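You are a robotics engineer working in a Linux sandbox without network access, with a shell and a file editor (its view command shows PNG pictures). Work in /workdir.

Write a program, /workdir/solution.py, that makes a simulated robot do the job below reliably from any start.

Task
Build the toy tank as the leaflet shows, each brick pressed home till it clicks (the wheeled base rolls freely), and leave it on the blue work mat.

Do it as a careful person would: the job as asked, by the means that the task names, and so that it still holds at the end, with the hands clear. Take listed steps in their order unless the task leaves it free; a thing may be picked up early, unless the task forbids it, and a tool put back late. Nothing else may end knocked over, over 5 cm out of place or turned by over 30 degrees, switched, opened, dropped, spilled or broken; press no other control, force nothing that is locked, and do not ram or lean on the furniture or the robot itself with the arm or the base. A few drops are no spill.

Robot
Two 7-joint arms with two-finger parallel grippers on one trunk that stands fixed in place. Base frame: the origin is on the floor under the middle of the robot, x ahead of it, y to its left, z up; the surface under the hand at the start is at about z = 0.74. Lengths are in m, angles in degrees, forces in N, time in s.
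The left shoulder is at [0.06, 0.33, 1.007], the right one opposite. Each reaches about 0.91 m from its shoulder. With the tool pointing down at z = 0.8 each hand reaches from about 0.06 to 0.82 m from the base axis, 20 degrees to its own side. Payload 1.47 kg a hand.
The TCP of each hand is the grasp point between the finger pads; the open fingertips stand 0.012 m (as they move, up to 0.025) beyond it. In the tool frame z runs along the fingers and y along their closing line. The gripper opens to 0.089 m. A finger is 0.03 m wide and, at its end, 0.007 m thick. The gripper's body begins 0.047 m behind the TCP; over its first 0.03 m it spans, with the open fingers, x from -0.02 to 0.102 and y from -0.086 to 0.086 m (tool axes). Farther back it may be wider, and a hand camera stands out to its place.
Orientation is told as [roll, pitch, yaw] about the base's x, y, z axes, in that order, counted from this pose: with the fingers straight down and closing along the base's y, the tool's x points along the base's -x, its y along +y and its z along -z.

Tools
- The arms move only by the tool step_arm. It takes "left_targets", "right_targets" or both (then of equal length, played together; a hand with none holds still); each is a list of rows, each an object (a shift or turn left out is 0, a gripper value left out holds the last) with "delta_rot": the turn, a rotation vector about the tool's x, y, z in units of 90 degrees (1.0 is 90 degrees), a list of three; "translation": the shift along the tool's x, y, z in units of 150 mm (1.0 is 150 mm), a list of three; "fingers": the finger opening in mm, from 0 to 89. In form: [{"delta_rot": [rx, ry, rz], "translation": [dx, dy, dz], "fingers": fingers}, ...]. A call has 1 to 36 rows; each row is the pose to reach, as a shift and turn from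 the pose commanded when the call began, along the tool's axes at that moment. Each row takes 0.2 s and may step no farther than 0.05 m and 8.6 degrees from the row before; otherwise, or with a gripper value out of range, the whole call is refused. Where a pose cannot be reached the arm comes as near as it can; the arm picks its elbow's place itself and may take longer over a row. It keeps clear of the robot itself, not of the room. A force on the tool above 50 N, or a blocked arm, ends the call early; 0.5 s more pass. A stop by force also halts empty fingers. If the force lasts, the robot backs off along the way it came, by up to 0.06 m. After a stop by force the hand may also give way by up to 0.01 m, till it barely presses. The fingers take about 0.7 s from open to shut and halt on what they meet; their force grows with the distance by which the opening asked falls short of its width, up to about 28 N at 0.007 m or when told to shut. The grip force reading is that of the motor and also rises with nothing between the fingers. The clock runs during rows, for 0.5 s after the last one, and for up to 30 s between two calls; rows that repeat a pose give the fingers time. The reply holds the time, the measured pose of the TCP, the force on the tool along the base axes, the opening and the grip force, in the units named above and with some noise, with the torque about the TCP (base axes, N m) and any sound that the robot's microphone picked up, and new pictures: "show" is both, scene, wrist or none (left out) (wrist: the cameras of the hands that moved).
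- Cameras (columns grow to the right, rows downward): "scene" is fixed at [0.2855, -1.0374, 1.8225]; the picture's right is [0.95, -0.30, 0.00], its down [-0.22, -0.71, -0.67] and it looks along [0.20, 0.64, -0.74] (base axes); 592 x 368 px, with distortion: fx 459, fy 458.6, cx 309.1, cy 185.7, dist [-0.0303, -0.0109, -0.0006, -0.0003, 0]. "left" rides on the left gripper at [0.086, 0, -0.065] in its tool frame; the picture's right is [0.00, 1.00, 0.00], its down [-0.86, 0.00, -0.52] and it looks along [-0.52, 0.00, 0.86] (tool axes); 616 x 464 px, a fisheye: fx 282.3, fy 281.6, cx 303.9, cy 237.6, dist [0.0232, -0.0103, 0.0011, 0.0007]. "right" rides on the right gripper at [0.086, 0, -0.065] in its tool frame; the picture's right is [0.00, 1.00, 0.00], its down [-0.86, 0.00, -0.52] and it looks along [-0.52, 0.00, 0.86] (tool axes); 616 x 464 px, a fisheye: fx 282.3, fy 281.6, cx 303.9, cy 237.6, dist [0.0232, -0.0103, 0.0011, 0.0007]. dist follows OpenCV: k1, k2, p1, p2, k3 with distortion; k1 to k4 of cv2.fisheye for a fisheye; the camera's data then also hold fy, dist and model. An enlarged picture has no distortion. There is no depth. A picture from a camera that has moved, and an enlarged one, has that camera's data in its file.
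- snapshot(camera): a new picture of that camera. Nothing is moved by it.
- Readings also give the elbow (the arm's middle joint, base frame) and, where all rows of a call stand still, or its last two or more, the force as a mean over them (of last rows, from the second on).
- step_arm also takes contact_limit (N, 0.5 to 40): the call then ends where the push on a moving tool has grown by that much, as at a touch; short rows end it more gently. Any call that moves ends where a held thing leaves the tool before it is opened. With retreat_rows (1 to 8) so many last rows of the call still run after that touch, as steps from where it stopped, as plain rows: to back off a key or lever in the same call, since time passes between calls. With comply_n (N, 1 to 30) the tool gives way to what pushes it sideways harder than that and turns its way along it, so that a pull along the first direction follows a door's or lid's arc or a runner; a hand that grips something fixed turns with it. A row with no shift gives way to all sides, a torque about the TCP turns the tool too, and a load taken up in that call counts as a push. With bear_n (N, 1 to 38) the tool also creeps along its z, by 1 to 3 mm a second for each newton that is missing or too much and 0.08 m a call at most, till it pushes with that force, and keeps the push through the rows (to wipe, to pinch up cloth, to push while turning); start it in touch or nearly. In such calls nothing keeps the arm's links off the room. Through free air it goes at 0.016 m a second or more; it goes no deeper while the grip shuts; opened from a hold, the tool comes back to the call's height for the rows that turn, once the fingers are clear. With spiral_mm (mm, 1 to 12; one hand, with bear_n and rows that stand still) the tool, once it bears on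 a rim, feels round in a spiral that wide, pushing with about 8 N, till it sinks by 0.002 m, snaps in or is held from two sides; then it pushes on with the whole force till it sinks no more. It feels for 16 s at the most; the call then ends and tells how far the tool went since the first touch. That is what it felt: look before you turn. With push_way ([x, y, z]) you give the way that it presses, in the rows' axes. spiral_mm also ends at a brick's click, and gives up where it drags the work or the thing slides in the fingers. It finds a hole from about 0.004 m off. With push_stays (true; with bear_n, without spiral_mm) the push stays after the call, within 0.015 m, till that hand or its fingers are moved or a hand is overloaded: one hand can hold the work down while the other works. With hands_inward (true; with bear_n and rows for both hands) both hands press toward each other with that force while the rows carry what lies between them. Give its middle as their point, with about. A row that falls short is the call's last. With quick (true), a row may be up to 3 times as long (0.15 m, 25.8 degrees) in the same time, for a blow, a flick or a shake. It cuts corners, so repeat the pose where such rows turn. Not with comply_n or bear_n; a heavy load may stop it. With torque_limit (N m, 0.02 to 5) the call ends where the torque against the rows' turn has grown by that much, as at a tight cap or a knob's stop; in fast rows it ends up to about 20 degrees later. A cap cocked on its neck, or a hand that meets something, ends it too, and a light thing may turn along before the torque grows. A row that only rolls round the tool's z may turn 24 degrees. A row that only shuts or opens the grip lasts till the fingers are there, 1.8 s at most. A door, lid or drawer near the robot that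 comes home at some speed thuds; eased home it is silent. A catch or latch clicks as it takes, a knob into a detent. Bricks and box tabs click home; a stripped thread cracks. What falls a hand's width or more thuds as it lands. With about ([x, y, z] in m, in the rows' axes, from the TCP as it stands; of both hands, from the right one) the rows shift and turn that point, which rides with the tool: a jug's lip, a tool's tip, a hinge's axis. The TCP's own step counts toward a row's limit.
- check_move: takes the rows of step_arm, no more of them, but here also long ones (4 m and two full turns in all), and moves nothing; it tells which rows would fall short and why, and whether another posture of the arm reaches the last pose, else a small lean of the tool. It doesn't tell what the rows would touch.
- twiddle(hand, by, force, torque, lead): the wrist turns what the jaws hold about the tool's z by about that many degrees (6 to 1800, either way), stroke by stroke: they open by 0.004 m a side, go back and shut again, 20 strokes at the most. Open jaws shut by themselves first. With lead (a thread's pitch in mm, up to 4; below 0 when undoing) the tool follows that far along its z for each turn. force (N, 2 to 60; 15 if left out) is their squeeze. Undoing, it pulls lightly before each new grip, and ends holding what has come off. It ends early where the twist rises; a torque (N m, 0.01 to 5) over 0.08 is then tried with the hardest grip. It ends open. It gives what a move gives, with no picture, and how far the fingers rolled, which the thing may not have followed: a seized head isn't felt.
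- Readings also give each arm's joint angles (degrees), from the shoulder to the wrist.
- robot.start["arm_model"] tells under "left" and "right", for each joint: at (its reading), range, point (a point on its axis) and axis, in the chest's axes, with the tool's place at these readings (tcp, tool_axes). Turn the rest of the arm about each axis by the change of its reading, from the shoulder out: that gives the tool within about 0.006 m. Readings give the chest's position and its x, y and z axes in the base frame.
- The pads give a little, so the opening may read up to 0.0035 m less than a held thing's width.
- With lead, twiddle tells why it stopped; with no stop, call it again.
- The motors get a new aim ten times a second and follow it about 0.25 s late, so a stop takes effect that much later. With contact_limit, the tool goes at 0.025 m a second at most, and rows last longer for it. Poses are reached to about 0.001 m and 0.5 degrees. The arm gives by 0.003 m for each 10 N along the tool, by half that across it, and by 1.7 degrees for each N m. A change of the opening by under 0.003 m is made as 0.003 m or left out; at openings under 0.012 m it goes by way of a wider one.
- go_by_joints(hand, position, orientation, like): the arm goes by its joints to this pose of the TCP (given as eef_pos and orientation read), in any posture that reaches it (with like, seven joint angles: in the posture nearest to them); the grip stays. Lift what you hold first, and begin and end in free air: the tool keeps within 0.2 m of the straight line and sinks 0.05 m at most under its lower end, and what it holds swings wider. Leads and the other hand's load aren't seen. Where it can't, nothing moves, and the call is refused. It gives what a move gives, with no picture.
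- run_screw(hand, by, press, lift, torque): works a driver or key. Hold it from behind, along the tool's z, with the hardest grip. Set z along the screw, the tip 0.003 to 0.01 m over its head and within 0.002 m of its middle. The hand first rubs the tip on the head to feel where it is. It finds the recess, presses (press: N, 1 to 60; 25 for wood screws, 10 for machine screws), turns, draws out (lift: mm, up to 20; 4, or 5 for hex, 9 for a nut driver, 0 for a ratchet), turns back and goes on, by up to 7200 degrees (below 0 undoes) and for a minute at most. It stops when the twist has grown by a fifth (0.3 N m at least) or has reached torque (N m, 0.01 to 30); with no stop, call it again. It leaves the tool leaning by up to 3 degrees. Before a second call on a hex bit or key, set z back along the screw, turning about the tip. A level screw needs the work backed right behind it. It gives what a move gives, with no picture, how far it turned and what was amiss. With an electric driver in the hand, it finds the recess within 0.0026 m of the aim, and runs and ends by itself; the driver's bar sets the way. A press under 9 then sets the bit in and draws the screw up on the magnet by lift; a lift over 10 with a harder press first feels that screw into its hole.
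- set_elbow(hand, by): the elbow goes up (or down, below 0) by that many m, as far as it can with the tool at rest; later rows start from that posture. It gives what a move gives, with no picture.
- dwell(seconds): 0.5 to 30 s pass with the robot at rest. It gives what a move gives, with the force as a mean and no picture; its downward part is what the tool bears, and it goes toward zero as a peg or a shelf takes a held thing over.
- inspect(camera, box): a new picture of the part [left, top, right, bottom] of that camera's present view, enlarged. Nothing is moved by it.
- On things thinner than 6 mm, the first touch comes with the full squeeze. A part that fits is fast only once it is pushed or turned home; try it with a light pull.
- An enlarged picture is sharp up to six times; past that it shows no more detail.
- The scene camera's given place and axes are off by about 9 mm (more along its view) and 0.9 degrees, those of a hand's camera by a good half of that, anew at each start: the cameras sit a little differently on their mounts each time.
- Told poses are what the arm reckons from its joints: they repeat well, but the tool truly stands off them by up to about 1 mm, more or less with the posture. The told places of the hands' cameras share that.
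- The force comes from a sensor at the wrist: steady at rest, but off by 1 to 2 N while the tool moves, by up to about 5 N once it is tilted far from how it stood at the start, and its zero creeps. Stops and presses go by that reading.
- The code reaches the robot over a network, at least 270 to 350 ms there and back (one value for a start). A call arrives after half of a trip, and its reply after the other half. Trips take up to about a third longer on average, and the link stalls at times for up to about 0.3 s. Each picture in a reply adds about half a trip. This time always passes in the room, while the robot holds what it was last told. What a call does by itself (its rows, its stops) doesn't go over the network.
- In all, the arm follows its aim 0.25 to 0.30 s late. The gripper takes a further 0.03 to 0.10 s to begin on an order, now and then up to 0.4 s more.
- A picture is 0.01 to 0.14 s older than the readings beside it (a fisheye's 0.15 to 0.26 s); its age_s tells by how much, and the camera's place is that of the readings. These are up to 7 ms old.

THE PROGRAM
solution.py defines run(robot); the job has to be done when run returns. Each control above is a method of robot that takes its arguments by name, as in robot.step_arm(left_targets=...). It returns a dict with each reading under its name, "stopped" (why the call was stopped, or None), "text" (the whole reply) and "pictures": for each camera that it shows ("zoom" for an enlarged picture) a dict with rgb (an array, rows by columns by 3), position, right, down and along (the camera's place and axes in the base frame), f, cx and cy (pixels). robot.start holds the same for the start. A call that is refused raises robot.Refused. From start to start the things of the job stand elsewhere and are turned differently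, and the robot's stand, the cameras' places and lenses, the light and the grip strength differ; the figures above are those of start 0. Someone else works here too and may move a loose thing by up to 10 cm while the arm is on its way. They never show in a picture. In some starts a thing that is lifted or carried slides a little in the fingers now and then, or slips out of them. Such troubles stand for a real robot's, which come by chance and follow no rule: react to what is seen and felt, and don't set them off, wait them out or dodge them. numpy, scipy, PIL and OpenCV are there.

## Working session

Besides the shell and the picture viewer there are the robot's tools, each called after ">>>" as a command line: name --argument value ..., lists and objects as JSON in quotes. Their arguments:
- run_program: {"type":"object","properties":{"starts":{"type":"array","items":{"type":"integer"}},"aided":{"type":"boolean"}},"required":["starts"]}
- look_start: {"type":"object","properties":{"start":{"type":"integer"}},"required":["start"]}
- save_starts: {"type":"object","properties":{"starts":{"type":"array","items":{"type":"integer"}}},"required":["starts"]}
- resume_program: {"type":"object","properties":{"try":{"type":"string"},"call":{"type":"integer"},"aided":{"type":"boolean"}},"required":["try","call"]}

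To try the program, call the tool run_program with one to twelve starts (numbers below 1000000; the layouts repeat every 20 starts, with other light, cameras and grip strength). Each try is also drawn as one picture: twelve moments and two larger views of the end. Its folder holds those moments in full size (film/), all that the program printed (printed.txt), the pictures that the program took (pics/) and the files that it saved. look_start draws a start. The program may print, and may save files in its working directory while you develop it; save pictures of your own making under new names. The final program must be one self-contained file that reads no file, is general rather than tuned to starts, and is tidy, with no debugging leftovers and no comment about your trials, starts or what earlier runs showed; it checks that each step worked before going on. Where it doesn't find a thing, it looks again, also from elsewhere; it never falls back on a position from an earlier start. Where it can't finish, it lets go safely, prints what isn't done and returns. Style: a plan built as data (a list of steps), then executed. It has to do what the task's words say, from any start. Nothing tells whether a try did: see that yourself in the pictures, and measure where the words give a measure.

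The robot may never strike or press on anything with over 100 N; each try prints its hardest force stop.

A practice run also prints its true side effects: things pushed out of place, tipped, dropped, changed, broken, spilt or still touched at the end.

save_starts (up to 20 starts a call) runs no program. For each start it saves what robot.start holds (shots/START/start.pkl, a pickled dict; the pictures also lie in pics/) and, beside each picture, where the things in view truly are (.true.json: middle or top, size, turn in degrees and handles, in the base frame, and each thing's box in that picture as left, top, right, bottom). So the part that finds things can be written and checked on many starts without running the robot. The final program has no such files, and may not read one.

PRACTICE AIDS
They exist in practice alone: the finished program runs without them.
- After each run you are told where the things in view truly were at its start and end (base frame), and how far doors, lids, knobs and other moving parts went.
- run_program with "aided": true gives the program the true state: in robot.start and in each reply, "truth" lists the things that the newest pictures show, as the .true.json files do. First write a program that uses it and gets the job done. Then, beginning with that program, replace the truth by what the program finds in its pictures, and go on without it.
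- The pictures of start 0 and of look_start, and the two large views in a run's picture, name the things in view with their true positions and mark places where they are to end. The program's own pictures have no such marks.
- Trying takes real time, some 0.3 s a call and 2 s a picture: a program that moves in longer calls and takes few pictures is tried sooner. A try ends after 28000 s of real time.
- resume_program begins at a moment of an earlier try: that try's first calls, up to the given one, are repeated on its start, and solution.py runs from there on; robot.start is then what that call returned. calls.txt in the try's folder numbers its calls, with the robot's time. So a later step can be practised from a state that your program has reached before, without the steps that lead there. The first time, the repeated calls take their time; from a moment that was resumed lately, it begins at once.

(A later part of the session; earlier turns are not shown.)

```bash
cd /workdir && cat src/40_arm.py
```

```text
# ------------------------------------------------------------------------------------------- arms

# Hand frame: at the TCP, z from the fingertips to the wrist, y along the closing line, x away from the camera.
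HAND_TO_TOOL = np.diag([-1.0, 1, -1, 1])
CAMERA = frame((-86, 0, 65), yaw=90, roll=148.96)
WIDEST, FINGER_HALF_WIDTH = 89.0, 15.5
TWIST_MARGIN = 12.0


def finger_depth(opening):
    """How far the fingertips stand beyond the TCP."""
    return float(np.interp(opening, [0, 16, 32, 48, 64, 70, 89], [24.1, 25, 24.7, 23, 20, 18.4, 12.2]))


def hand_boxes(opening):
    """The hand as columns (x0, x1, y0, y1, foot) that reach upward: six for the fingers, then the body."""
    tip, inner, span = -finger_depth(opening), opening / 2, max(opening / 2 + 42, 62)
    boxes = []
    for wide, y0, y1, foot in ((FINGER_HALF_WIDTH, 0, 7, 0), (9.5, 0, 13.5, 11), (17, -2, 22, 38)):
        boxes += [(-wide, wide, inner + y0, inner + y1, tip + foot), (-wide, wide, -inner - y1, -inner - y0, tip + foot)]
    return np.array(boxes + [(-20, 20, -span, span, 32), (-104, 0, -30, 30, 45),
                             (-45, 45, -span, span, 70), (-75, 75, -75, 75, 130)])


def finger_shape(opening):
    fingers = Shape()
    for x0, x1, y0, y1, foot in hand_boxes(opening)[:6]:
        fingers.box(x0 - 0.7, x1 + 0.7, y0 - 0.5, y1 + 0.7, foot - 0.7, 60, edges=False)
    return fingers


def clearance(hand, opening, points):
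    """The least gap between the hand and the points; the body is given more room than the fingers."""
    points = points[norm(points[:, :2] - hand[:2, 3], axis=1) < 260]
    x, y, z = apply(inv(hand), points).T[..., None]
    x0, x1, y0, y1, foot = hand_boxes(opening).T
    gaps = np.max([x0 - x, x - x1, y0 - y, y - y1, foot - z], 0) - np.where(foot > 30, 6, 0)
    return gaps.min(initial=50.0)


def line(start, goal, step):
    change = params(inv(start) @ goal)
    count = int(max(1, np.ceil(norm(change[:3]) / step), np.ceil(norm(change[3:]) / 8)))
    return [start @ nudge(change * (i + 1) / count) for i in range(count)]


class Link:
    """The robot, with its newest readings."""

    def __init__(self, robot):
        self.robot, self.reply = robot, robot.start

    def call(self, control, **arguments):
        try:
            reply = getattr(self.robot, control)(**arguments)
        except self.robot.Refused as refusal:
            raise Trouble(f'{control} was refused: {refusal}') from refusal
        DBG['calls'] = DBG.get('calls', 0) + 1  # DBG
        if 'left_eef_pos' in reply:
            self.reply = reply
        return reply


class Arm:
    def __init__(self, link, side):
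        self.link, self.side = link, side
        start = link.robot.start
        model = start['arm_model'][side]
        joints = np.array(model['point']) * 1000
        self.shoulder = np.array(start['chest position']) * 1000 + joints[1] @ np.array(start['chest axes'])
        self.upper, self.fore = norm(joints[3] - joints[1]), norm(joints[5] - joints[3])
        to_wrist = joints[5] - np.array(model['tcp']) * 1000
        self.wrist_up = abs(to_wrist @ model['axis'][6])
        self.wrist_back = np.sqrt(to_wrist @ to_wrist - self.wrist_up ** 2)
        self.roll_sign = np.sign(model['axis'][6][2])
        self.lens = link.call('snapshot', camera=side)['pictures'][side]
        self.mount = CAMERA
        self.white = None
        self.aim = self.pose
        self.load = None
        self.clicks = 0

    @property
    def pose(self):
        roll, pitch, yaw = self.link.reply[self.side + '_orientation']
        return frame(np.array(self.link.reply[self.side + '_eef_pos']) * 1000, yaw, pitch, roll)

    @property
    def opening(self):
        return self.link.reply[self.side + '_width'] * 1000

    @property
    def force(self):
        return np.array(self.link.reply[self.side + '_contact_force'])

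    def azimuth(self, xy):
        return np.degrees(np.arctan2(xy[1] - self.shoulder[1], xy[0] - self.shoulder[0]))

    def distance(self, xy):
        return norm(np.asarray(xy)[..., :2] - self.shoulder[:2], axis=-1)

    def posture(self, hand):
        """The wrist's centre, and the hand's twist on the forearm (0 to 360), with the elbow up."""
        axis = hand[:3, 2]
        forearm = hand[:3, 3] - self.shoulder
        for _ in range(3):
            outward = forearm - (forearm @ axis) * axis
            outward /= norm(outward)
            wrist = hand[:3, 3] + self.wrist_up * axis - self.wrist_back * outward
            span = wrist - self.shoulder
            stretch = norm(span)
            bend = np.arccos(np.clip((self.fore ** 2 + stretch ** 2 - self.upper ** 2) / (2 * self.fore * stretch), -1, 1))
            slope = np.arcsin(span[2] / stretch) - bend
            forearm = np.r_[np.cos(slope) * span[:2] / norm(span[:2]), np.sin(slope)]
        return wrist, np.degrees(np.arctan2(-outward @ hand[:3, 1], outward @ hand[:3, 0])) % 360

    def stretch(self, hand):
        return norm(self.posture(hand)[0] - self.shoulder)

    def reaches(self, hand):
        wrist, twist = self.posture(hand)
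        return 115 < norm(wrist - self.shoulder) < self.upper + self.fore - 12 and abs(twist - 180) < 180 - TWIST_MARGIN

    def play(self, poses, fingers=None, **options):
        """Runs through the poses, a row each. Returns why it was stopped, or None."""
        while poses:
            turns = [norm(params(inv(self.aim) @ pose)[3:]) for pose in poses[:36]]
            count = next((i for i, turn in enumerate(turns) if turn > 165), len(turns))
            rows = []
            for pose in poses[:count]:
                change = params(HAND_TO_TOOL @ inv(self.aim) @ pose @ HAND_TO_TOOL)
                rows.append({'translation': (change[:3] / 150).tolist(), 'delta_rot': (change[3:] / 90).tolist()})
                if fingers is not None:
                    rows[-1]['fingers'] = float(np.clip(fingers, 0, WIDEST))
            reply = self.link.call('step_arm', **{self.side + '_targets': rows}, **options)
            self.clicks += sum(row.count('click') for row in reply['text'].splitlines() if row.startswith('heard'))
            dbg_reply(self, reply)  # DBG
            if reply['stopped']:
                self.aim = self.pose
                return reply['stopped']
            self.aim, poses = poses[count - 1], poses[count:]
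        return None

    def follow(self, poses, fingers=None, **options):
        """Goes through free air, and makes sure of arriving."""
        goal = poses[-1]
        for _ in range(2):
            stopped = self.play(poses + [goal] * 2, fingers, **options)
            if stopped:
                raise Trouble(f'the {self.side} hand was stopped: {stopped}')
            miss = params(inv(goal) @ self.pose)
            if norm(miss[:3]) < 2.5 and norm(miss[3:]) < 1.5:
                return
            self.aim = self.pose
            if norm(miss[:3]) > 25:
                break
            poses = line(self.aim, goal, 10)
        raise Trouble(f'the {self.side} hand fell short')

    def move(self, *goals, step=20, fingers=None, **options):
        poses = [self.aim]
        for goal in goals:
            poses += line(poses[-1], goal, step)
        self.follow(poses[1:], fingers, **options)

    def grip(self, opening):
        self.play([self.aim] * 3, opening)

    def routes(self, goal):
        """Ways to the goal that never wind the wrist past its ends, as poses at height 0, two to a row."""
        start, end = self.aim[:2, 3], goal[:2, 3]
        joint = 180 + self.roll_sign * self.link.reply[self.side + '_joint angles'][6]
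        twists = [near + wrap(yaw_of(pose) - self.azimuth(pose[:2, 3]) - near)
                  for pose, near in ((self.aim, joint), (goal, self.posture(goal)[1]))]
        leans = [params(inv(levelled(pose)) @ pose)[3:5] for pose in (self.aim, goal)]
        middle = (start + end) / 2
        inward = np.array([max(middle[0] - 110, self.shoulder[0] + 270), middle[1]])
        inside = np.array([min(middle[0], self.shoulder[0] + 360), 0.45 * middle[1]])
        share = np.linspace(0, 1, 401)
        for via, turning in ((middle, (0, 1)), (middle, (0, 0.1)), (middle, (0.9, 1)), (middle, (0.45, 0.55)),
                             (inward, (0.45, 0.55)), (inside, (0.45, 0.55))):
            x, y = (np.interp(share, (0, 0.5, 1), (start[i], via[i], end[i])) for i in (0, 1))
            path = np.c_[x, y, self.azimuth((x, y)) + np.interp(share, turning, twists),
                         np.outer(1 - share, leans[0]) + np.outer(share, leans[1])]
            steps = np.diff(path, axis=0)
            rows = np.r_[0, np.cumsum(np.maximum(norm(steps[:, :2], axis=1) / 40, norm(steps[:, 2:], axis=1) / 8)) + share[1:] / 100]
            stations = np.linspace(0, rows[-1], 2 * int(rows[-1]) + 3)
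            yield [frame((x, y, 0), yaw) @ nudge((0, 0, 0, roll, pitch, 0))
                   for x, y, yaw, roll, pitch in np.transpose([np.interp(stations, rows, column) for column in path.T])]

    def height_over(self, hand, points, solids):
        """The lowest height of the TCP at which these solids of the hand pass well over the points."""
        level = levelled(hand)
        near = apply(inv(level), points[norm(points[:, :2] - hand[:2, 3], axis=1) < 230])
        height = 0.0
        for solid in solids:
            solid = apply(inv(level) @ hand, solid)
            low, high = solid.min(0), solid.max(0)
            under = ((near[:, :2] > low[:2] - 12) & (near[:, :2] < high[:2] + 12)).all(1)
            height = max(height, near[under, 2].max(initial=0) + 10 - low[2])
        return height

    def travel(self, goal, points, fingers=None):
        """Goes to the goal, no higher on the way than the points make it."""
        solids = [np.stack(np.meshgrid(box[:2], box[2:4], (box[4], box[4] + 40)), -1).reshape(-1, 3)
                  for box in hand_boxes(max(self.opening, fingers or 0))] + ([self.load.outline()] if self.load else [])
        start, ends = self.aim, (self.aim[2, 3], goal[2, 3])
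        best = None
        for route in self.routes(goal):
            needed = np.array([ends[0]] + [self.height_over(hand, points, solids) for hand in route[1:-1]] + [ends[1]])
            apart = np.abs(np.subtract.outer(range(len(route)), range(len(route))))
            heights = np.maximum((needed - 13 * np.maximum(apart - 2, 0)).max(1), min(ends))
            route = [raised(hand, height) for hand, height in zip(route, heights)]
            if heights.max() < min(ends) + 400 and max(map(self.stretch, route)) < self.upper + self.fore - 4:
                cost = heights.max() + 0.3 * len(route)
                if best is None or cost < best[0]:
                    best = cost, route
                if heights.max() < max(ends) + 15:
                    break
        if best is None:
            raise Trouble(f'no free way for the {self.side} hand')
        route = best[1]
        rise = line(start, route[0], 25) + route[:1] if route[0][2, 3] > ends[0] + 1 else []
        fall = route[-1:] + line(route[-1], goal, 25) if route[-1][2, 3] > ends[1] + 1 else []
        self.follow(rise + route[2::2] + fall, fingers)

    def swing(self, shift, point, turn=0.0):
        """Shifts a point of the hand sideways by the wrist alone, whose steps are finer than the arm's."""
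        wrist = frame(self.posture(self.aim)[0])
        lean = np.degrees(np.r_[shift[1], -shift[0]] / (wrist[2, 3] - apply(self.aim, point)[2]))
        self.push(wrist @ nudge((0, 0, 0, *np.clip(lean, -0.4, 0.4), 0)) @ inv(wrist) @ self.aim @ frame(yaw=turn))

    def push(self, goal):
        """One small step, perhaps against something."""
        stopped = self.play([goal] * 2)
        if stopped:
            raise Trouble(f'the {self.side} hand was stopped: {stopped}')

    def settle(self, goal, point):
        """Puts a point of the hand exactly over its goal."""
        self.aim = self.pose
        for _ in range(4):
            miss = apply(goal, point) - apply(self.pose, point)
            turn = wrap(yaw_of(goal) - yaw_of(self.pose))
            dbg_log('    settle', miss, turn)  # DBG
            if np.abs(miss[:2]).max() < 0.23 and abs(turn) < 0.12:
                break
            self.swing(miss, point, turn)

    def touch(self, *stages):
        """Goes down by (depth, mm a row) stages until the hand meets something. Tells whether it did."""
        start, poses = self.aim, [self.aim]
        for depth, step in stages:
            poses += line(poses[-1], raised(start, -depth), step)
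        met = self.play(poses[1:] + poses[-1:], contact_limit=4)
        if met and 'force on the tool changed' not in met:
            raise Trouble(f'the {self.side} hand was stopped: {met}')
        self.aim = raised(start, self.aim[2, 3] - start[2, 3])
        return bool(met)

    def closeup(self, point, radius):
        """An enlarged picture of what lies within this radius of the point."""
        hand = self.pose
        seen = apply(inv(hand @ self.mount), point)
        column, row = fisheye(self.lens, seen)
        size = max(self.lens['f'] * np.arctan(radius / norm(seen)), 30)
        rows, columns = self.lens['rgb'].shape[:2]
        box = [int(np.clip(value, 0, end)) for value, end in
               ((column - size, columns - 20), (row - size, rows - 20), (column + size, columns), (row + size, rows))]
        picture = self.link.call('inspect', camera=self.side, box=box)['pictures']['zoom']
        dbg_picture(self, 'zoom', picture, hand, point, radius)  # DBG
        return Closeup(picture, hand, hand @ self.mount, finger_shape(self.opening))

    def wide_view(self):
        picture = self.link.call('snapshot', camera=self.side)['pictures'][self.side]
        dbg_picture(self, 'cal', picture, self.pose, 0, 0)  # DBG
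        return WideView(picture, self.pose, self.pose @ self.mount, finger_shape(self.opening))

    def overview(self, table_height):
        picture = self.link.call('snapshot', camera=self.side)['pictures'][self.side]
        dbg_picture(self, 'wide', picture, self.pose, table_height, 0)  # DBG
        overview = Overview(picture, self.pose @ self.mount, table_height)
        if overview.white is not None:
            self.white = overview.white
        return overview
```

```bash
cd /workdir && cat src/35_identify.py src/50_table.py src/60_setup.py
```

```text
# ------------------------------------------------------------------------------------ recognition

TABLE_ALBEDO = (0.68, 0.58, 0.38)
COLOURS = {             # the least and most red share, green share, and lightness of the darkest spots
    'green': ((0, 0.5, 0), (0.28, 1, 1)),
    'lime': ((0.28, 0.43, 0.005), (0.52, 0.7, 1)),
    'yellow': ((0.53, 0, 0.006), (1, 0.43, 1)),
    'brown': ((0.48, 0, 0), (0.75, 0.33, 0.02)),
    'beige': ((0.455, 0.28, 0.015), (0.63, 0.42, 1)),
    'grey': ((0, 0, 0.007), (0.52, 0.43, 1)),
    'black': ((0, 0, 0), (0.52, 0.43, 0.007)),
    'dark': ((0, 0, 0), (0.49, 0.43, 0.06)),
}


def colours_of(view, pose, shape, white, blockers=()):
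    """The colours that a part may have, judged by its darker half, which has no glare."""
    mask = view.silhouette(pose, shape)
    eye = view.camera[:3, 3]
    mask[view.silhouette(view.hand, view.fingers) > 0] = 0
    for place, blocker in blockers:
        if norm(place[:2, 3] - eye[:2]) < norm(pose[:2, 3] - eye[:2]):
            mask[view.silhouette(place, blocker) > 0] = 0
    pixels = view.smooth[cv2.erode(mask, disc(2 * int(view.scale(pose)) + 1)) > 0]
    if len(pixels) < 30:
        return []
    light = (pixels / white) ** 2.2 * TABLE_ALBEDO
    level = light.mean(1)
    darker = light[level <= np.median(level)].mean(0) + 0.002
    traits = np.r_[darker[:2] / darker.sum(), np.percentile(level, 3)]
    dbg_log('      colour', traits.round(3).tolist())  # DBG
    return [name for name, (least, most) in COLOURS.items() if (least <= traits).all() and (traits < most).all()]


def guesses_for(view, overview, blob, ground, blockers):
    """The likeliest pose of each form of part within a blob of the overview, the best first."""
    centres = overview.points[blob]
    middle = np.r_[centres[:, :2].mean(0), ground(centres.mean(0))]
    shifts = (centres - middle) * (1, 1, 0)
    headings = view.headings(middle, norm(shifts, axis=1).max() + 8)
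    room = cv2.dilate(overview.covered.astype(np.uint8), disc(5))
    guesses = []
    for kind in sorted({kind.model: kind for kind in KINDS}.values(), key=lambda kind: -len(kind.shape.points)):
        if guesses and len(kind.shape.points) < 2 * max(guess[0] for guess in guesses):
            break
        turns = np.add.outer(headings, range(0, kind.period, 90)).ravel()
        found = []
        for turn in range(0, kind.period, 15 if kind.peg else 10) if kind.round else turns:
            pose = frame(middle, turn)
            cells = overview.cells(apply(pose, kind.footprint) + shifts[:, None])
            fitting = shifts[sample(room, cells, cv2.INTER_NEAREST).all(1)]
            if len(fitting):
                scores, shown = view.support(pose, kind.shape, fitting, blockers)
                found.append(((scores.max() - 0.2) * shown, kind, shifted(pose, fitting[scores.argmax()])))
        guesses += sorted(found, key=lambda guess: -guess[0])[:1]
    return [guess[1:] for guess in sorted(guesses, key=lambda guess: -guess[0])]


def identify(view, overview, blob, ground, blockers):
    """The part that explains most of a blob of the overview, or None."""
    best, merit = None, 0
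    for form, pose in guesses_for(view, overview, blob, ground, blockers)[:5]:
        pose[2, 3] = ground(pose[:2, 3])
        pose, share = view.refine(pose, form.shape, (9, 9, 0.8, 0.7, 0.7, 5), blockers)
        shown = view.edges(pose, form.shape, blockers)[3].sum()
        dbg_log('    guess', DBG['n'], form.name, pose[:3, 3], 'share %.2f shown %.0f' % (share, shown))  # DBG
        if share > GOOD_FIT and (share - 0.45) * shown > merit:
            colours = colours_of(view, pose, form.shape, overview.white, blockers)
            for kind in KINDS:
                if kind.model == form.model and kind.colour in colours:
                    best, merit = Thing(kind, pose), (share - 0.45) * shown
    return best


# ------------------------------------------------------------------------------------------ table

LEAFLET_WIDTH, LEAFLET_HEIGHT, LEAFLET_LEAN = 420.0, 270.0, 27.0
SURVEY_HEIGHT = 260.0


class Table:
    """What is known about the table and the things on it."""

    def __init__(self):
        self.height = 740.0
        self.low, self.high = np.full(2, np.inf), np.full(2, -np.inf)
        self.mat, self.mat_half = None, None
        self.leaflet = np.zeros((0, 3))
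        self.loose = []
        self.tank = None
        self.site = None
        self.strange = np.zeros((0, 3))

    def things(self):
        return self.loose + ([self.tank] if self.tank else [])

    def inside_mat(self, points):
        """How far inside the mat's rim these points are."""
        points = np.asarray(points)[..., :2]
        return (self.mat_half - np.abs((points - self.mat[:2, 3]) @ self.mat[:2, :2])).min(-1)

    def mat_corners(self):
        """A frame at each corner of the mat, on the table, with its x and y along the rim."""
        signs = (-1, -1), (1, -1), (1, 1), (-1, 1)
        return [self.mat @ frame((*(self.mat_half * sign), -MAT_THICKNESS), 90 * i) for i, sign in enumerate(signs)]

    def ground(self, xy):
        return self.height + MAT_THICKNESS * (self.inside_mat(xy) > 0)

    def obstacles(self, without=None):
        """Points on all that a hand must keep clear of; the table's two ends count as walls."""
        walls = grid(np.arange(0, 1200, 20), (self.low[1] - 5, self.high[1] + 5)).reshape(-1, 3) + (0, 0, 1500)
        return np.vstack([walls, self.leaflet, self.strange] + [thing.outline() for thing in self.things() if thing is not without])

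    def note_extent(self, overview):
        if overview.top.any():
            low, high = np.percentile(overview.points[overview.top][:, :2], (0.1, 99.9), axis=0)
            self.low, self.high = np.minimum(self.low, low), np.maximum(self.high, high)

    def note_mat(self, overview):
        """Tells whether the whole mat is in this overview."""
        points = overview.points[overview.mat][:, :2].astype(np.float32)
        if len(points) * overview.CELL ** 2 < 6000:
            return False
        middle, size, turn = cv2.minAreaRect(points)
        self.mat, self.mat_half = frame((*middle, self.height + MAT_THICKNESS), turn), np.array(size) / 2 + 2
        return bool(overview.seen[cv2.dilate(overview.mat.astype(np.uint8), disc(9)) > 0].all())

    def note_leaflet(self, overview):
        """Finds the leaflet by the long dark line along its foot, behind the mat."""
        light = np.log(overview.colours.mean(2)).astype(np.float32)
        depths, sides = np.arange(95, 330, 1.5), np.arange(-420, 420, 3.0)
        best, foot = 0.45, None
        for turn in np.arange(-30, 30.1, 0.5):
            place = frame(self.mat[:3, 3], turn)
            band = sample(light, overview.cells(apply(place, grid(depths, sides))))
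            dark = np.clip((np.minimum(band[:-8], band[8:]) - band[4:-4]) / 0.08, 0, 1)
            merit = cv2.blur(dark, (int(LEAFLET_WIDTH / 3), 1), borderType=cv2.BORDER_CONSTANT) - depths[4:-4, None] / 2000
            row, column = np.unravel_index(merit.argmax(), merit.shape)
            if merit[row, column] > best:
                best, foot = merit[row, column], place @ frame((depths[row + 4] - 7, sides[column], 0))
        if foot is None:
            return False
        face = grid(np.arange(0, LEAFLET_HEIGHT + 1, 15), np.linspace(-0.53, 0.53, 30) * LEAFLET_WIDTH).reshape(-1, 3)
        self.leaflet = apply(foot, np.c_[face[:, 0] * np.tan(np.radians(LEAFLET_LEAN)), face[:, 1], face[:, 0]])
        dbg_log('leaflet', foot[:2, 3] - self.mat[:2, 3], yaw_of(foot), best)  # DBG
        return True

    def neighbours(self, xy, without=None):
        """The things that may hide a part at this place, as blockers."""
        return [(thing.pose, thing.shape) for thing in self.things() if thing is not without and norm(thing.xy - xy) < 170]

    def blobs(self, overview):
        """The patches of an overview that nothing known accounts for, biggest first."""
        known = np.zeros(overview.seen.shape, np.uint8)
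        for points in [thing.outline() for thing in self.things()] + [self.leaflet]:
            known |= overview.shadow(points)
        rest = overview.covered & (overview.inside > 0) & (cv2.dilate(overview.hull().astype(np.uint8), disc(7)) > 0)
        rest = cv2.morphologyEx((rest & (cv2.dilate(known, disc(7)) == 0)).astype(np.uint8), cv2.MORPH_OPEN, disc(9))
        _, labels, stats, _ = cv2.connectedComponentsWithStats(rest)
        return [labels == i for i in np.argsort(-stats[:, 4]) if i and stats[i, 4] * overview.CELL ** 2 > 170]

    def forget_doubtful(self, overview):
        """Forgets parts where the table shows bare, and those that something unknown lies right against."""
        bare = (overview.top | overview.mat).astype(np.uint8)
        self.loose = [thing for thing in self.loose if sample(
            bare, overview.cells(apply(thing.pose, thing.kind.footprint))[None], cv2.INTER_NEAREST).mean() < 0.45]
        for blob in filter(overview.solid, self.blobs(overview)):
            near = cv2.dilate(blob.astype(np.uint8), disc(11))
            self.loose = [thing for thing in self.loose
                          if not ((overview.shadow(thing.outline()) & near).any() and overview.shows_whole(thing))]
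        if len(self.strange):
            self.strange = self.strange[sample(overview.inside, overview.cells(self.strange)[None])[0] < 5]

    def look_over(self, arm):
        """Takes stock of what the hand's camera shows from here."""
        overview = arm.overview(self.height)
        if overview.white is None:
            return
        self.note_extent(overview)
        self.forget_doubtful(overview)
        for blob in self.blobs(overview):
            if overview.inside[blob].max() > 35:
                middle, radius = cv2.minEnclosingCircle(overview.points[blob][:, :2].astype(np.float32))
                self.explain(arm.closeup((*middle, self.height), min(radius + 12, 130)), overview, blob)
        for blob in filter(overview.solid, self.blobs(overview)):
            self.strange = np.vstack([self.strange, overview.points[blob][::7] + (0, 0, DECK_HEIGHT)])
        dbg_overview(overview, self)  # DBG

    def explain(self, view, overview, blob):
        """Notes the parts that make up a blob, one after the other."""
        patches = [blob]
        while patches:
            xy = overview.points[patches[0]][:, :2].mean(0)
            thing = identify(view, overview, patches[0], self.ground, self.neighbours(xy))
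            dbg_found(view, thing)  # DBG
            if thing and overview.shows_whole(thing) and all(norm(thing.xy - other.xy) > 10 for other in self.things()):
                self.loose.append(thing)
                patches = [patch for patch in self.blobs(overview) if (patch & np.any(patches, 0)).any()]
            else:
                patches.pop(0)


# ------------------------------------------------------------------------------------------ robot

CALIBRATION_VIEWS = ((270, 260, 0, 0), (270, 100, 0, 70), (270, 100, 0, -70), (180, 100, 40, 0),
                     (180, 100, -40, 0), (90, 100, 0, 60), (90, 100, 0, -60), (90, 260, 0, 0))


class Worker:
    """The two arms at the table: looking round, and moving loose parts."""

    def __init__(self, robot):
        self.link = Link(robot)
        self.left, self.right = Arm(self.link, 'left'), Arm(self.link, 'right')
        self.table = Table()
        self.out = {self.left, self.right}

    def park(self, arm):
        """Takes a hand to its own side, high and out of the other's way."""
        if arm in self.out:
            y = np.clip(arm.shoulder[1] * 1.65, self.table.low[1] + 180, self.table.high[1] - 180)
            xy = arm.shoulder[0] + 260, y
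            arm.travel(frame((*xy, self.table.height + SURVEY_HEIGHT), arm.azimuth(xy) + 180), self.table.obstacles())
            self.out.remove(arm)

    def go(self, arm, goal, fingers=None, without=None):
        self.park(self.left if arm is self.right else self.right)
        self.out.add(arm)
        arm.travel(goal, self.table.obstacles(without), fingers)

    def hover(self, arm, xy, yaw, height=SURVEY_HEIGHT, pitch=0):
        """Holds the open hand high over a place, or as near to it as is easy."""
        hand = frame((xy[0], np.clip(xy[1], self.table.low[1] + 150, self.table.high[1] - 150), self.table.height + height), yaw, pitch)
        while arm.stretch(hand) > arm.upper + arm.fore - 45:
            hand = shifted(hand, 0.03 * (arm.shoulder[:2] - hand[:2, 3]))
        twist = arm.posture(hand)[1]
        hand = frame(hand[:3, 3], yaw + np.clip(twist, 30, 330) - twist, pitch)
        self.go(arm, hand, WIDEST)

    def get_bearings(self):
        """Finds the table, the mat and the leaflet, and how the cameras sit on the hands."""
        for arm in (self.left, self.right):
            self.link.call('set_elbow', hand=arm.side, by=0.1)
            overview = arm.overview(self.table.height)
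            self.table.note_extent(overview)
            self.table.note_mat(overview)
        self.feel_table(self.find_mat())
        self.calibrate(self.right)
        self.find_mat()
        self.calibrate(self.left)

    def find_mat(self):
        table = self.table
        for dx, dy in ((0, 0), (0, 0), (-40, 40), (30, -40), (-70, -80), (60, 80)):
            x, y = (500, 0) if table.mat is None else table.mat[:2, 3]
            self.hover(self.right, (x - 70 + dx, y + dy), 0, SURVEY_HEIGHT + 60, -12)
            overview = self.right.overview(table.height)
            table.note_extent(overview)
            if table.note_mat(overview) and table.note_leaflet(overview):
                dbg_overview(overview, table)  # DBG
                return overview
        raise Trouble('the mat and the leaflet were not found')

    def feel_table(self, overview):
        """Learns the table's height by touching a bare spot of the mat."""
        arm = self.right
        room = cv2.distanceTransform(overview.mat.astype(np.uint8), cv2.DIST_L2, 5)
        merit = np.minimum(room, 40) - 0.05 * arm.distance(overview.points)
        x, y, _ = overview.points[np.unravel_index(merit.argmax(), merit.shape)]
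        self.go(arm, frame((x, y, self.table.height + 70), arm.azimuth((x, y)) - 90), 20)
        arm.touch((70, 4))
        arm.move(raised(arm.aim, 5))
        if not arm.touch((9, 1.2)):
            raise Trouble('the mat was not felt')
        self.table.height = arm.pose[2, 3] - finger_depth(arm.opening) - MAT_THICKNESS
        arm.move(raised(arm.aim, 50))
        dbg_log('table', self.table.height, self.table.low, self.table.high)  # DBG

    def stations(self, arm):
        """Places and headings from which a hand's camera covers its side of the table."""
        x, y = self.table.mat[:2, 3]
        if arm is self.right:
            return [((x - 20, y + dy), -90) for dy in (10, -240, -470)]
        return [((x - 20, y + dy), 90) for dy in (290, 510)]

    def calibrate(self, arm):
        """Finds how the camera sits on the hand, by looking at a corner of the mat from several sides."""
        table = self.table
        views = []
        for corner in sorted(table.mat_corners(), key=lambda corner: arm.distance(corner[:2, 3]))[:2]:
            xy = apply(corner, (25, 25, 0))[:2]
            for twist, height, ahead, aside in CALIBRATION_VIEWS:
                hand = frame((*xy, table.height + height), arm.azimuth(xy) + twist) @ frame((ahead, aside, 0))
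                if arm.reaches(hand) and clearance(hand, WIDEST, table.obstacles()) > 15:
                    self.go(arm, hand, WIDEST)
                    views.append(arm.wide_view())
            mount, share = fit_mount(views, corner)
            dbg_log('mount', arm.side, len(views), params(inv(CAMERA) @ mount), share)  # DBG
            if share > GOOD_FIT and len(views) >= len(CALIBRATION_VIEWS) - 2:
                arm.mount = mount
                return
        raise Trouble(f'the {arm.side} camera could not be calibrated')

    def survey(self, shift=(0, 0)):
        """Takes stock of the whole table."""
        for arm in (self.left, self.right):
            for xy, yaw in self.stations(arm):
                self.hover(arm, np.add(xy, shift), yaw)
                self.table.look_over(arm)

    def look_at(self, xy, height=SURVEY_HEIGHT, turn=0):
        """Takes stock of one place, with the nearer hand."""
        arm = self.left if xy[1] > self.table.mat[1, 3] + 170 and xy[1] > 0 else self.right
        self.hover(arm, xy, (90 if arm is self.left else -90) + turn, height)
        self.table.look_over(arm)

    def look_at_strange(self):
        """Looks from nearby at what could not be made out."""
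        visited = []
        for _ in range(5):
            fresh = [xy for xy in self.table.strange[:, :2] if all(norm(xy - other) > 70 for other in visited)]
            if fresh:
                visited.append(np.mean([xy for xy in fresh if norm(xy - fresh[0]) < 70], 0))
                self.look_at(visited[-1], 190)

    def find(self, kind):
        """The loose part of this kind that is nearest to the right arm; if none is known, it is looked for."""
        for shift in (None, (-40, 60), (40, -50), (0, 110), ()):
            found = [thing for thing in self.table.loose if thing.kind is kind]
            if found:
                return min(found, key=lambda thing: self.right.distance(thing.xy))
            if shift:
                self.table.loose = []
                self.survey(shift)
            self.look_at_strange()
        raise Trouble(f'no {kind.name} was found')


def fit_mount(views, corner):
    """The camera's pose on the hand that agrees best with these views of a corner of the mat."""
    rim = MatCorner()
    sights = [(view, rim, (), lambda x, hand=view.hand: (hand @ CAMERA @ nudge(x[:6]), corner @ frame((*x[6:8], 0), x[8])))
              for view in views]
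    x, share = adjust(sights, (5, 5, 8, 0.6, 0.6, 0.6, 10, 10, 2), (20, 12, 6, 3, 2, 1.5, 1.5))
    dbg_log('corner', corner[:3, 3], x[6:])  # DBG
    return CAMERA @ nudge(x[:6]), share
```

```bash
cd /workdir && cat src/70_handling.py src/80_build.py
```

```text
# --------------------------------------------------------------------------------------- handling

LOOK_HEIGHT, CARRY_HEIGHT = 55.0, 30.0
PITCHES = 0, 12, -12, 24, -24, 36
BASE_GRIP_OFFSET, BASE_GRIP_HEIGHT = 24.0, 27.0


@dataclass(frozen=True)
class Grip:
    kind: Kind
    across: str
    offset: float
    tips: float
    turn: int = 0
    pitch: int = 0          # the hand leans about its closing line, to reach farther
    skew: int = 0           # the fingers come at an angle, and turn the part as they shut

    @property
    def width(self):
        return 2 * self.kind.half[int(self.across == 'y')]

    @property
    def span(self):
        """The opening at which the fingers meet the part."""
        return (self.width + 40 * abs(np.sin(np.radians(self.skew)))) / np.cos(np.radians(self.skew))

    @property
    def awkwardness(self):
        return abs(self.pitch) + 2 * abs(self.skew)

    def hand(self, shut=True):
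        """The hand's pose in the part's frame."""
        x, y, yaw = (self.offset, 0, 0) if self.across == 'y' else (0, self.offset, 90)
        corner = FINGER_HALF_WIDTH * abs(np.sin(np.radians(self.pitch)))
        tips = frame((x, y, self.tips + corner), yaw + self.turn + (0 if shut else self.skew), self.pitch)
        return tips @ frame((0, 0, finger_depth(self.width)))


def any_grips(kind):
    """All the grips by which a part can be moved about."""
    if kind is BASE:
        return [Grip(kind, 'y', side * BASE_GRIP_OFFSET, BASE_GRIP_HEIGHT, 0, pitch) for side in (-1, 1) for pitch in (0, 8, -8)]
    grips = []
    for across, width, length in (('x', *kind.half), ('y', *kind.half[::-1])):
        if width < 35 and (across == 'y' or kind.period < 360):
            offsets = (0, length - 16, 16 - length) if length > 20 else (0, 7, -7)
            skews = (0, 18, -18, 36, -36) if length > width else (0,)
            grips += [Grip(kind, across, offset, 1.2 if kind.height == LEVEL else 5.0, turn, pitch, skew)
                      for offset, turn, pitch, skew in product(offsets, range(0, kind.period, 180), PITCHES, skews)]
    return grips


@dataclass
class Grasp:
    grip: Grip
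    pose: np.ndarray        # the part's pose; of a symmetric part, the one that the grip is meant for
    opening: float
    merit: float

    @property
    def hand(self):
        return self.pose @ self.grip.hand(shut=False)


def best_grasp(arm, thing, grips, points):
    """Of the least awkward ways to take a thing, the one that leaves the fingers most room; or None."""
    points = points[norm(points[:, :2] - thing.xy, axis=1) < 330]
    poses = [thing.pose @ frame(yaw=turn) for turn in range(0, 360, thing.kind.period)]
    best = None
    for grip in sorted(grips, key=lambda grip: grip.awkwardness):
        if best and grip.awkwardness > best.grip.awkwardness:
            break
        for pose, hand in zip(poses, poses @ grip.hand(shut=False)):
            if arm.reaches(hand) and arm.reaches(raised(hand, LOOK_HEIGHT)):
                for slack in (16, 12, 8):
                    gap = clearance(raised(hand, -min(grip.tips, 6)), grip.span + slack, points)
                    merit = min(gap, slack / 2) - abs(arm.posture(hand)[1] - 180) / 150 - abs(grip.offset) / 20
                    if gap > 2 and (best is None or merit > best.merit):
                        best = Grasp(grip, pose, grip.span + slack, merit)
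                    if gap > slack / 2:
                        break
    return best


class Mover(Worker):
    """Takes loose parts up and sets them down."""

    def grasp_for(self, arm, thing, grips):
        return best_grasp(arm, thing, grips, self.table.obstacles(thing))

    def look_closely(self, arm, thing, grasp):
        """Makes sure of a part's kind and place from just above it."""
        kind, table = thing.kind, self.table
        view = arm.closeup(raised(thing.pose, kind.height / 2)[:3, 3], norm(kind.half) + 22)
        blockers = table.neighbours(thing.xy, thing)
        pose, share = view.locate(grasp.pose, kind.shape, 5, (-3, 0, 3), blockers=blockers)
        dbg_log('  close look', kind.name, params(inv(grasp.pose) @ pose), share)  # DBG
        dbg_draw(view, [(pose, kind.shape)], 'pick')  # DBG
        if share < GOOD_FIT or kind.colour not in colours_of(view, pose, kind.shape, arm.white, blockers):
            table.loose.remove(thing)
            raise Trouble(f'the {kind.name} is not where it was', thing.xy)
        grasp.pose = frame((*pose[:2, 3], table.ground(pose[:2, 3])), yaw_of(grasp.pose if kind.peg else pose))
        thing.pose = grasp.pose

    def pick(self, arm, thing, grasp):
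        grip, table = grasp.grip, self.table
        self.go(arm, raised(grasp.hand, LOOK_HEIGHT), grasp.opening)
        self.look_closely(arm, thing, grasp)
        hand = grasp.hand
        arm.move(raised(hand, LOOK_HEIGHT), raised(hand, thing.kind.height - grip.tips + 12))
        drop = arm.aim[2, 3] - hand[2, 3]
        table.loose.remove(thing)
        if thing.kind is BASE:
            blocked = arm.touch((drop, 2)) and arm.pose[2, 3] > hand[2, 3] + 1.5
        else:
            spare = grip.tips + (finger_depth(grip.width) - finger_depth(arm.opening)) * hand[2, 2]
            met = arm.touch((drop + spare - 3, 4), (drop + spare + 4, 1.2))
            error = arm.pose[2, 3] + spare - hand[2, 3]
            dbg_log('  table touch', met, error, arm.force)  # DBG
            blocked = not met or abs(error) > 3.2
            hand = raised(hand, error)
        if blocked:
            raise Trouble(f'the fingers did not get down beside the {thing.kind.name}', thing.xy)
        arm.move(hand)
        arm.grip(0)
        dbg_log('  gripped', arm.opening, grip.width, arm.link.reply[arm.side + '_grip_force'], params(inv(hand) @ arm.pose))  # DBG
        if not -4.5 < arm.opening - grip.width < 2:
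            arm.grip(grasp.opening)
            raise Trouble(f'the {thing.kind.name} was not gripped', thing.xy)
        arm.load = Thing(thing.kind, shifted(inv(grip.hand()), (inv(arm.pose) @ hand)[:3, 3] * (1, 0, 1)))
        arm.move(raised(hand, CARRY_HEIGHT))

    def put_down(self, arm, pose):
        """Sets the held part down at this pose. Returns it as it stands."""
        load, width = arm.load, arm.opening
        hand = pose @ inv(load.pose)
        self.go(arm, raised(hand, CARRY_HEIGHT))
        if not arm.touch((CARRY_HEIGHT - 4, 4), (CARRY_HEIGHT + 5, 1.2)) or arm.pose[2, 3] > hand[2, 3] + 4:
            raise Trouble(f'the {load.kind.name} did not come down on the table', pose[:2, 3])
        stands = arm.pose @ load.pose
        arm.aim = arm.pose
        arm.load = None
        arm.grip(width + 12)
        arm.move(raised(hand, LOOK_HEIGHT))
        return Thing(load.kind, frame((*stands[:2, 3], pose[2, 3]), yaw_of(stands)), load.shape)

    def free_spot(self, arm, load, then):
        """A clear place for the part in this hand, where the right hand can take it by one of these grips."""
        table, right, kind = self.table, self.right, load.kind
        points = np.vstack([table.obstacles(), table.site.outline()])
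        nearest = cKDTree(points[:, :2])
        spots = grid(np.arange(table.low[0] + 30, table.mat[0, 3] + 200, 14),
                     np.arange(table.low[1] + 130, table.high[1] - 130, 14)).reshape(-1, 3)
        reach = np.array([arm.distance(spots), right.distance(spots)])
        spots = spots[(reach.min(0) > 230) & (reach.max(0) < 700)]
        far = np.maximum(arm.distance(spots), right.distance(spots))
        way = norm(spots[:, :2] - table.site.xy, axis=1) + norm(spots[:, :2] - arm.aim[:2, 3], axis=1)
        options = []
        for turn in range(-180, 180, 30):
            yaw = yaw_of(arm.aim @ load.pose) + turn
            feet = spots[:, None] + apply(frame(yaw=yaw), kind.footprint)
            room, inside = nearest.query(feet[..., :2], distance_upper_bound=50)[0].min(1), table.inside_mat(feet)
            fine = (room > 16) & ((inside > 7).all(1) | (inside < -9).all(1)) & (feet[..., 0].min(1) > table.low[0] + 30)
            cost = 0.2 * way + 0.1 * abs(turn) - 5 * np.minimum(room, 50) + np.maximum(far - 620, 0)
            options += [(cost[i], *spots[i, :2], yaw) for i in np.flatnonzero(fine)]
        for _, x, y, yaw in sorted(options)[:3000]:
            pose = frame((x, y, table.ground((x, y))), yaw)
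            hand = pose @ inv(load.pose)
            if (arm.reaches(hand) and arm.reaches(raised(hand, LOOK_HEIGHT)) and abs(arm.posture(hand)[1] - 180) < 155
                    and clearance(hand, arm.opening + 12, points) > 6):
                grasp = best_grasp(right, Thing(kind, pose), then, points)
                if grasp and grasp.merit > 2.5:
                    return pose
        raise Trouble(f'there is no free place for the {kind.name}')

    def shift(self, thing, then):
        """Takes a part to where the right hand can get one of these grips on it; or clears the way to it."""
        grips = any_grips(thing.kind)
        arms = sorted((self.left, self.right), key=lambda arm: arm.distance(thing.xy))
        for arm in arms:
            grasp = self.grasp_for(arm, thing, grips)
            if grasp:
                dbg_log('shift', arm.side, thing.kind.name, thing.xy, grasp.grip.across, grasp.grip.offset, grasp.grip.pitch)  # DBG
                self.pick(arm, thing, grasp)
                self.table.loose.append(self.put_down(arm, self.free_spot(arm, arm.load, then)))
                return
        others = [other for other in self.table.loose if other is not thing and norm(other.xy - thing.xy) < 130]
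        for other in sorted(others, key=lambda other: norm(other.xy - thing.xy)):
            if any(self.grasp_for(arm, other, any_grips(other.kind)) for arm in arms):
                return self.shift(other, any_grips(other.kind))
        self.table.loose.remove(thing)
        raise Trouble(f'the {thing.kind.name} cannot be gripped where it lies', thing.xy)

    def fetch(self, grips):
        """Gets a part into the right hand by one of these grips."""
        kind = grips[0].kind
        for _ in range(5):
            thing = self.find(kind)
            grasp = self.grasp_for(self.right, thing, grips)
            if grasp:
                dbg_log('fetch', kind.name, thing.xy, grasp.grip.turn, grasp.opening, grasp.merit)  # DBG
                self.pick(self.right, thing, grasp)
                return
            self.shift(thing, grips)
        raise Trouble(f'the {kind.name} could not be fetched')


# --------------------------------------------------------------------------------------- building

SIGHT_HEIGHT = 26.0
SCAN_START, SCAN_STEP = 1.2, 0.42
FEEL_FORCE = 3.0
DRIFT = 0.3             # how far the hand strays outward for each mm that it is driven into the work
TRIES = 6


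def finished_shape():
    shape = BASE.shape
    for step in PLAN:
        shape = shape.joined(step.kind.shape, step.slot)
    return shape


class Builder(Mover):
    """Sets the base on the mat and presses the parts onto it."""

    def take_stock(self):
        self.survey()
        self.look_at_strange()

    def choose_site(self):
        """A place on the mat where the tank's wheels roll across the right arm's reach."""
        table, arm, shape = self.table, self.right, finished_shape()
        parts = [cKDTree(thing.outline()[:, :2]) for thing in table.loose if thing.kind is not BASE]
        body = grid(np.linspace(-72, 72, 10), np.linspace(-48, 48, 7)).reshape(-1, 3)
        best = None
        for x, y, _ in grid(np.arange(-60, 31, 10), np.arange(-60, 61, 10)).reshape(-1, 3) + table.mat[:3, 3]:
            for side in (-90, 90):
                pose = frame((x, y, table.height + MAT_THICKNESS), arm.azimuth((x, y)) + side)
                points = apply(pose, body)
                hands = [pose @ frame((along, 0, 55), yaw) for along in (-56, 56) for yaw in (0, -side + 180, 180)]
                if table.inside_mat(points).min() > 8 and min(clearance(hand, WIDEST, table.leaflet) for hand in hands) > 12:
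                    gaps = np.array([part.query(points[:, :2])[0].min() for part in parts])
                    cost = (100 * (gaps < 15).sum() + 20 * (gaps < 60).sum() + 0.5 * abs(arm.distance((x, y)) - 440)
                            - min(table.inside_mat(points).min(), 18))
                    if best is None or cost < best[0]:
                        best = cost, pose
        if best is None:
            raise Trouble('there is no room on the mat')
        table.site = Thing(BASE, best[1], shape)
        dbg_log('site', table.site.xy - table.mat[:2, 3], yaw_of(best[1]), self.right.distance(table.site.xy), best[0])  # DBG

    def in_the_way(self):
        """The loose parts that lie on the site, or that the tank would shut in."""
        table = self.table
        outline = table.site.outline()
        site = cKDTree(outline[:, :2])
        found = []
        for thing in table.loose:
            gap = site.query(thing.outline()[:, :2])[0].min()
            if thing.kind is not BASE and (gap < 15 or gap < 110 and not any(
                    best_grasp(arm, thing, any_grips(thing.kind), outline) for arm in (self.right, self.left))):
                found.append(thing)
        return found

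    def grips_for(self, step):
        """The step's grips with which the right hand reaches the part's place on the tank."""
        tank = self.table.tank or self.table.site
        grips = [Grip(step.kind, step.across, step.offset, step.tips, turn) for turn in (0, 180)]
        return [grip for grip in grips if abs(self.right.posture(tank.pose @ step.slot @ grip.hand())[1] - 180) < 140]

    def set_base(self):
        table, arm = self.table, self.right
        self.choose_site()
        for _ in range(8):
            for thing in self.in_the_way()[:1]:
                self.shift(thing, self.grips_for(next(step for step in PLAN if step.kind is thing.kind)))
        self.fetch(any_grips(BASE))
        poses = [table.site.pose, table.site.pose @ frame(yaw=180)]
        pose = min(poses, key=lambda pose: abs(arm.posture(pose @ inv(arm.load.pose))[1] - arm.posture(arm.aim)[1]))
        table.tank = self.put_down(arm, pose)
        table.tank.pose = table.tank.pose @ inv(pose) @ table.site.pose

    def sight(self, step):
        """Finds the tank, and the part in the hand, in one picture."""
        arm, tank = self.right, self.table.tank
        load, hand = arm.load, arm.pose
        middle = (tank.pose @ step.slot)[:3, 3] * 0.6 + apply(tank.pose, (0, 0, DECK_HEIGHT)) * 0.4
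        view = arm.closeup(middle + (0, 0, 10), 80)
        self.find_load(view)
        self.find_tank(view, [(hand @ load.pose, load.shape)])
        dbg_draw(view, [(hand @ load.pose, load.shape), (tank.pose, tank.shape)], 'sight')  # DBG

    def find_load(self, view):
        load, tank = self.right.load, self.table.tank
        blockers = [(tank.pose, tank.shape)]
        pivot = frame(load.pose[:3, 3])
        turns = [view.hand @ pivot @ frame(pitch=pitch) @ inv(pivot) @ load.pose for pitch in (0, -3, 3, -6, 6)]
        shifts = grid(np.arange(-7, 7.1, 0.7), (-0.7, 0, 0.7)).reshape(-1, 3) @ view.hand[:3, :3].T
        start = inv(view.hand) @ view.search(turns[:1] if load.kind.round else turns, load.shape, shifts, blockers)
        pivot = frame(start[:3, 3])
        prior = 3, 1, 0.25, 0.3, 1.5, 3 if load.kind.round and not load.kind.peg else 0.02 if load.kind.peg else 0.5
        x, share = adjust([(view, load.shape, blockers, lambda x: (view.camera, view.hand @ pivot @ nudge(x) @ inv(pivot) @ start))], prior)
        pose = pivot @ nudge(x) @ inv(pivot) @ start
        dbg_log('  load', pose[:3, 3] - load.pose[:3, 3], params(pose @ inv(load.pose))[3:], share)  # DBG
        if share < GOOD_FIT:
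            raise Trouble(f'the {load.kind.name} sits askew in the fingers')
        load.pose = pose

    def find_tank(self, view, blockers=()):
        tank = self.table.tank
        blockers = [*blockers, *self.table.neighbours(tank.xy, tank)]
        shifts = grid(np.arange(-24, 24.1, 1), np.arange(-5, 5.1, 1)).reshape(-1, 3) @ tank.pose[:3, :3].T
        pose = view.search([tank.pose @ frame(yaw=turn) for turn in (0, -1.5, 1.5)], tank.shape, shifts, blockers)
        pose, share = view.refine(pose, tank.shape, (9, 9, 0.25, 0.02, 0.02, 3), blockers)
        dbg_log('  tank', params(inv(tank.pose) @ pose), share)  # DBG
        if share < GOOD_FIT:
            raise Trouble('the tank is not where it was', tank.xy)
        tank.pose = levelled(pose)

    def hand_at(self, step, shift):
        """The hand's pose that holds the part at this shift from its place on the tank."""
        return self.table.tank.pose @ step.slot @ frame(shift) @ inv(self.right.load.pose)

    def miss(self, step):
        """Where the held part is, from its place on the tank."""
        return params(inv(self.table.tank.pose @ step.slot) @ self.right.pose @ self.right.load.pose)

    def feel_in(self, step, along):
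        """Rests the part on the studs and slides it across the tank until it drops onto them."""
        arm, tank = self.right, self.table.tank
        point = arm.load.pose[:3, 3]
        way = -step.side[1] or np.sign(tank.pose[:2, 1] @ (tank.xy - arm.shoulder[:2]))
        start = np.array([along, -way * SCAN_START, 0])
        aside = start + (*np.multiply(step.side, 1.5), 0)
        arm.move(self.hand_at(step, aside + (0, 0, self.miss(step)[2])))
        if arm.touch((self.miss(step)[2] - step.rests - 3, 3)):
            dbg_log('  early touch', self.miss(step))  # DBG
            return None
        hover = self.hand_at(step, start + (0, 0, step.rests + 1.2))
        arm.move(hover)
        arm.settle(hover, point)
        zero = arm.force
        top = None
        for _ in range(16):
            force = arm.force - zero
            dbg_log('    feel', self.miss(step), force)  # DBG
            if top is not None and self.miss(step)[2] < top - 0.6:
                return zero
            if force[2] < FEEL_FORCE:
                arm.push(raised(arm.aim, -np.clip((FEEL_FORCE + 0.7 - force[2]) / 2, 0.6, 1.6)))
                continue
            top = top or self.miss(step)[2]
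            if way * self.miss(step)[1] > SCAN_START or norm(force[:2]) > 5:
                break
            arm.swing(way * SCAN_STEP * tank.pose[:2, 1], point)
        if top:
            arm.load.pose = raised(arm.load.pose, STUD_HEIGHT - top)
        return None

    def press(self, zero, lowest, limit=42):
        """Pushes straight down, a little at a time. Tells whether it clicked."""
        arm = self.right
        inward = arm.shoulder[:2] - arm.aim[:2, 3]
        clicks = arm.clicks
        for _ in range(18):
            force = arm.force - zero
            dbg_log('    press', arm.pose[2, 3] - lowest, force, arm.clicks - clicks)  # DBG
            if arm.clicks > clicks or force[2] > limit or arm.pose[2, 3] < lowest:
                break
            depth = 2.0
            aside = DRIFT * depth * inward / norm(inward) + np.clip(force[:2] / 8, -0.8, 0.8)
            arm.push(shifted(arm.aim, (*aside, -depth)))
        return arm.clicks > clicks

    def add(self, step):
        """Fetches a part and presses it home."""
        arm, table = self.right, self.table
        dbg_log('STEP', PLAN.index(step), step.kind.name)  # DBG
        self.fetch(self.grips_for(step))
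        above = (*np.multiply(step.side, 3), SIGHT_HEIGHT)
        self.go(arm, self.hand_at(step, above))
        dbg_checkpoint(self, PLAN.index(step), 'h%02d' % PLAN.index(step))  # DBG
        for along in (0, 0, 0.35, -0.35, 0, 0.7, -0.7):
            self.sight(step)
            zero = self.feel_in(step, along)
            if zero is not None:
                break
            arm.move(raised(arm.aim, 10))
        else:
            raise Trouble(f'the {step.kind.name} did not find its studs')
        clicked = self.press(zero, arm.pose[2, 3] - 6)
        dbg_log('  pressed', clicked, self.miss(step))  # DBG
        width = arm.opening
        arm.aim = raised(arm.pose, 0.3)
        arm.push(arm.aim)
        dbg_log('  unloaded', self.miss(step), arm.force - zero)  # DBG
        arm.load = None
        arm.grip(width + 9)
        arm.move(raised(arm.aim, 36))
        shape = table.tank.shape.joined(step.kind.shape, step.slot)
        view = arm.closeup((table.tank.pose @ step.slot)[:3, 3], 80)
        self.find_tank(view, [(table.tank.pose @ step.slot, step.kind.shape)])
        pose, share = view.locate(table.tank.pose @ step.slot, step.kind.shape, 2, prior=(0.05, 0.05, 3, 1, 1, 0.1), blockers=[(table.tank.pose, table.tank.shape)])
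        dbg_log('  check', params(inv(table.tank.pose @ step.slot) @ pose), share)  # DBG
        table.tank.shape = shape
        dbg_draw(view, [(table.tank.pose, shape)], 'check')  # DBG
        if not clicked:
            raise Trouble('no click')
```

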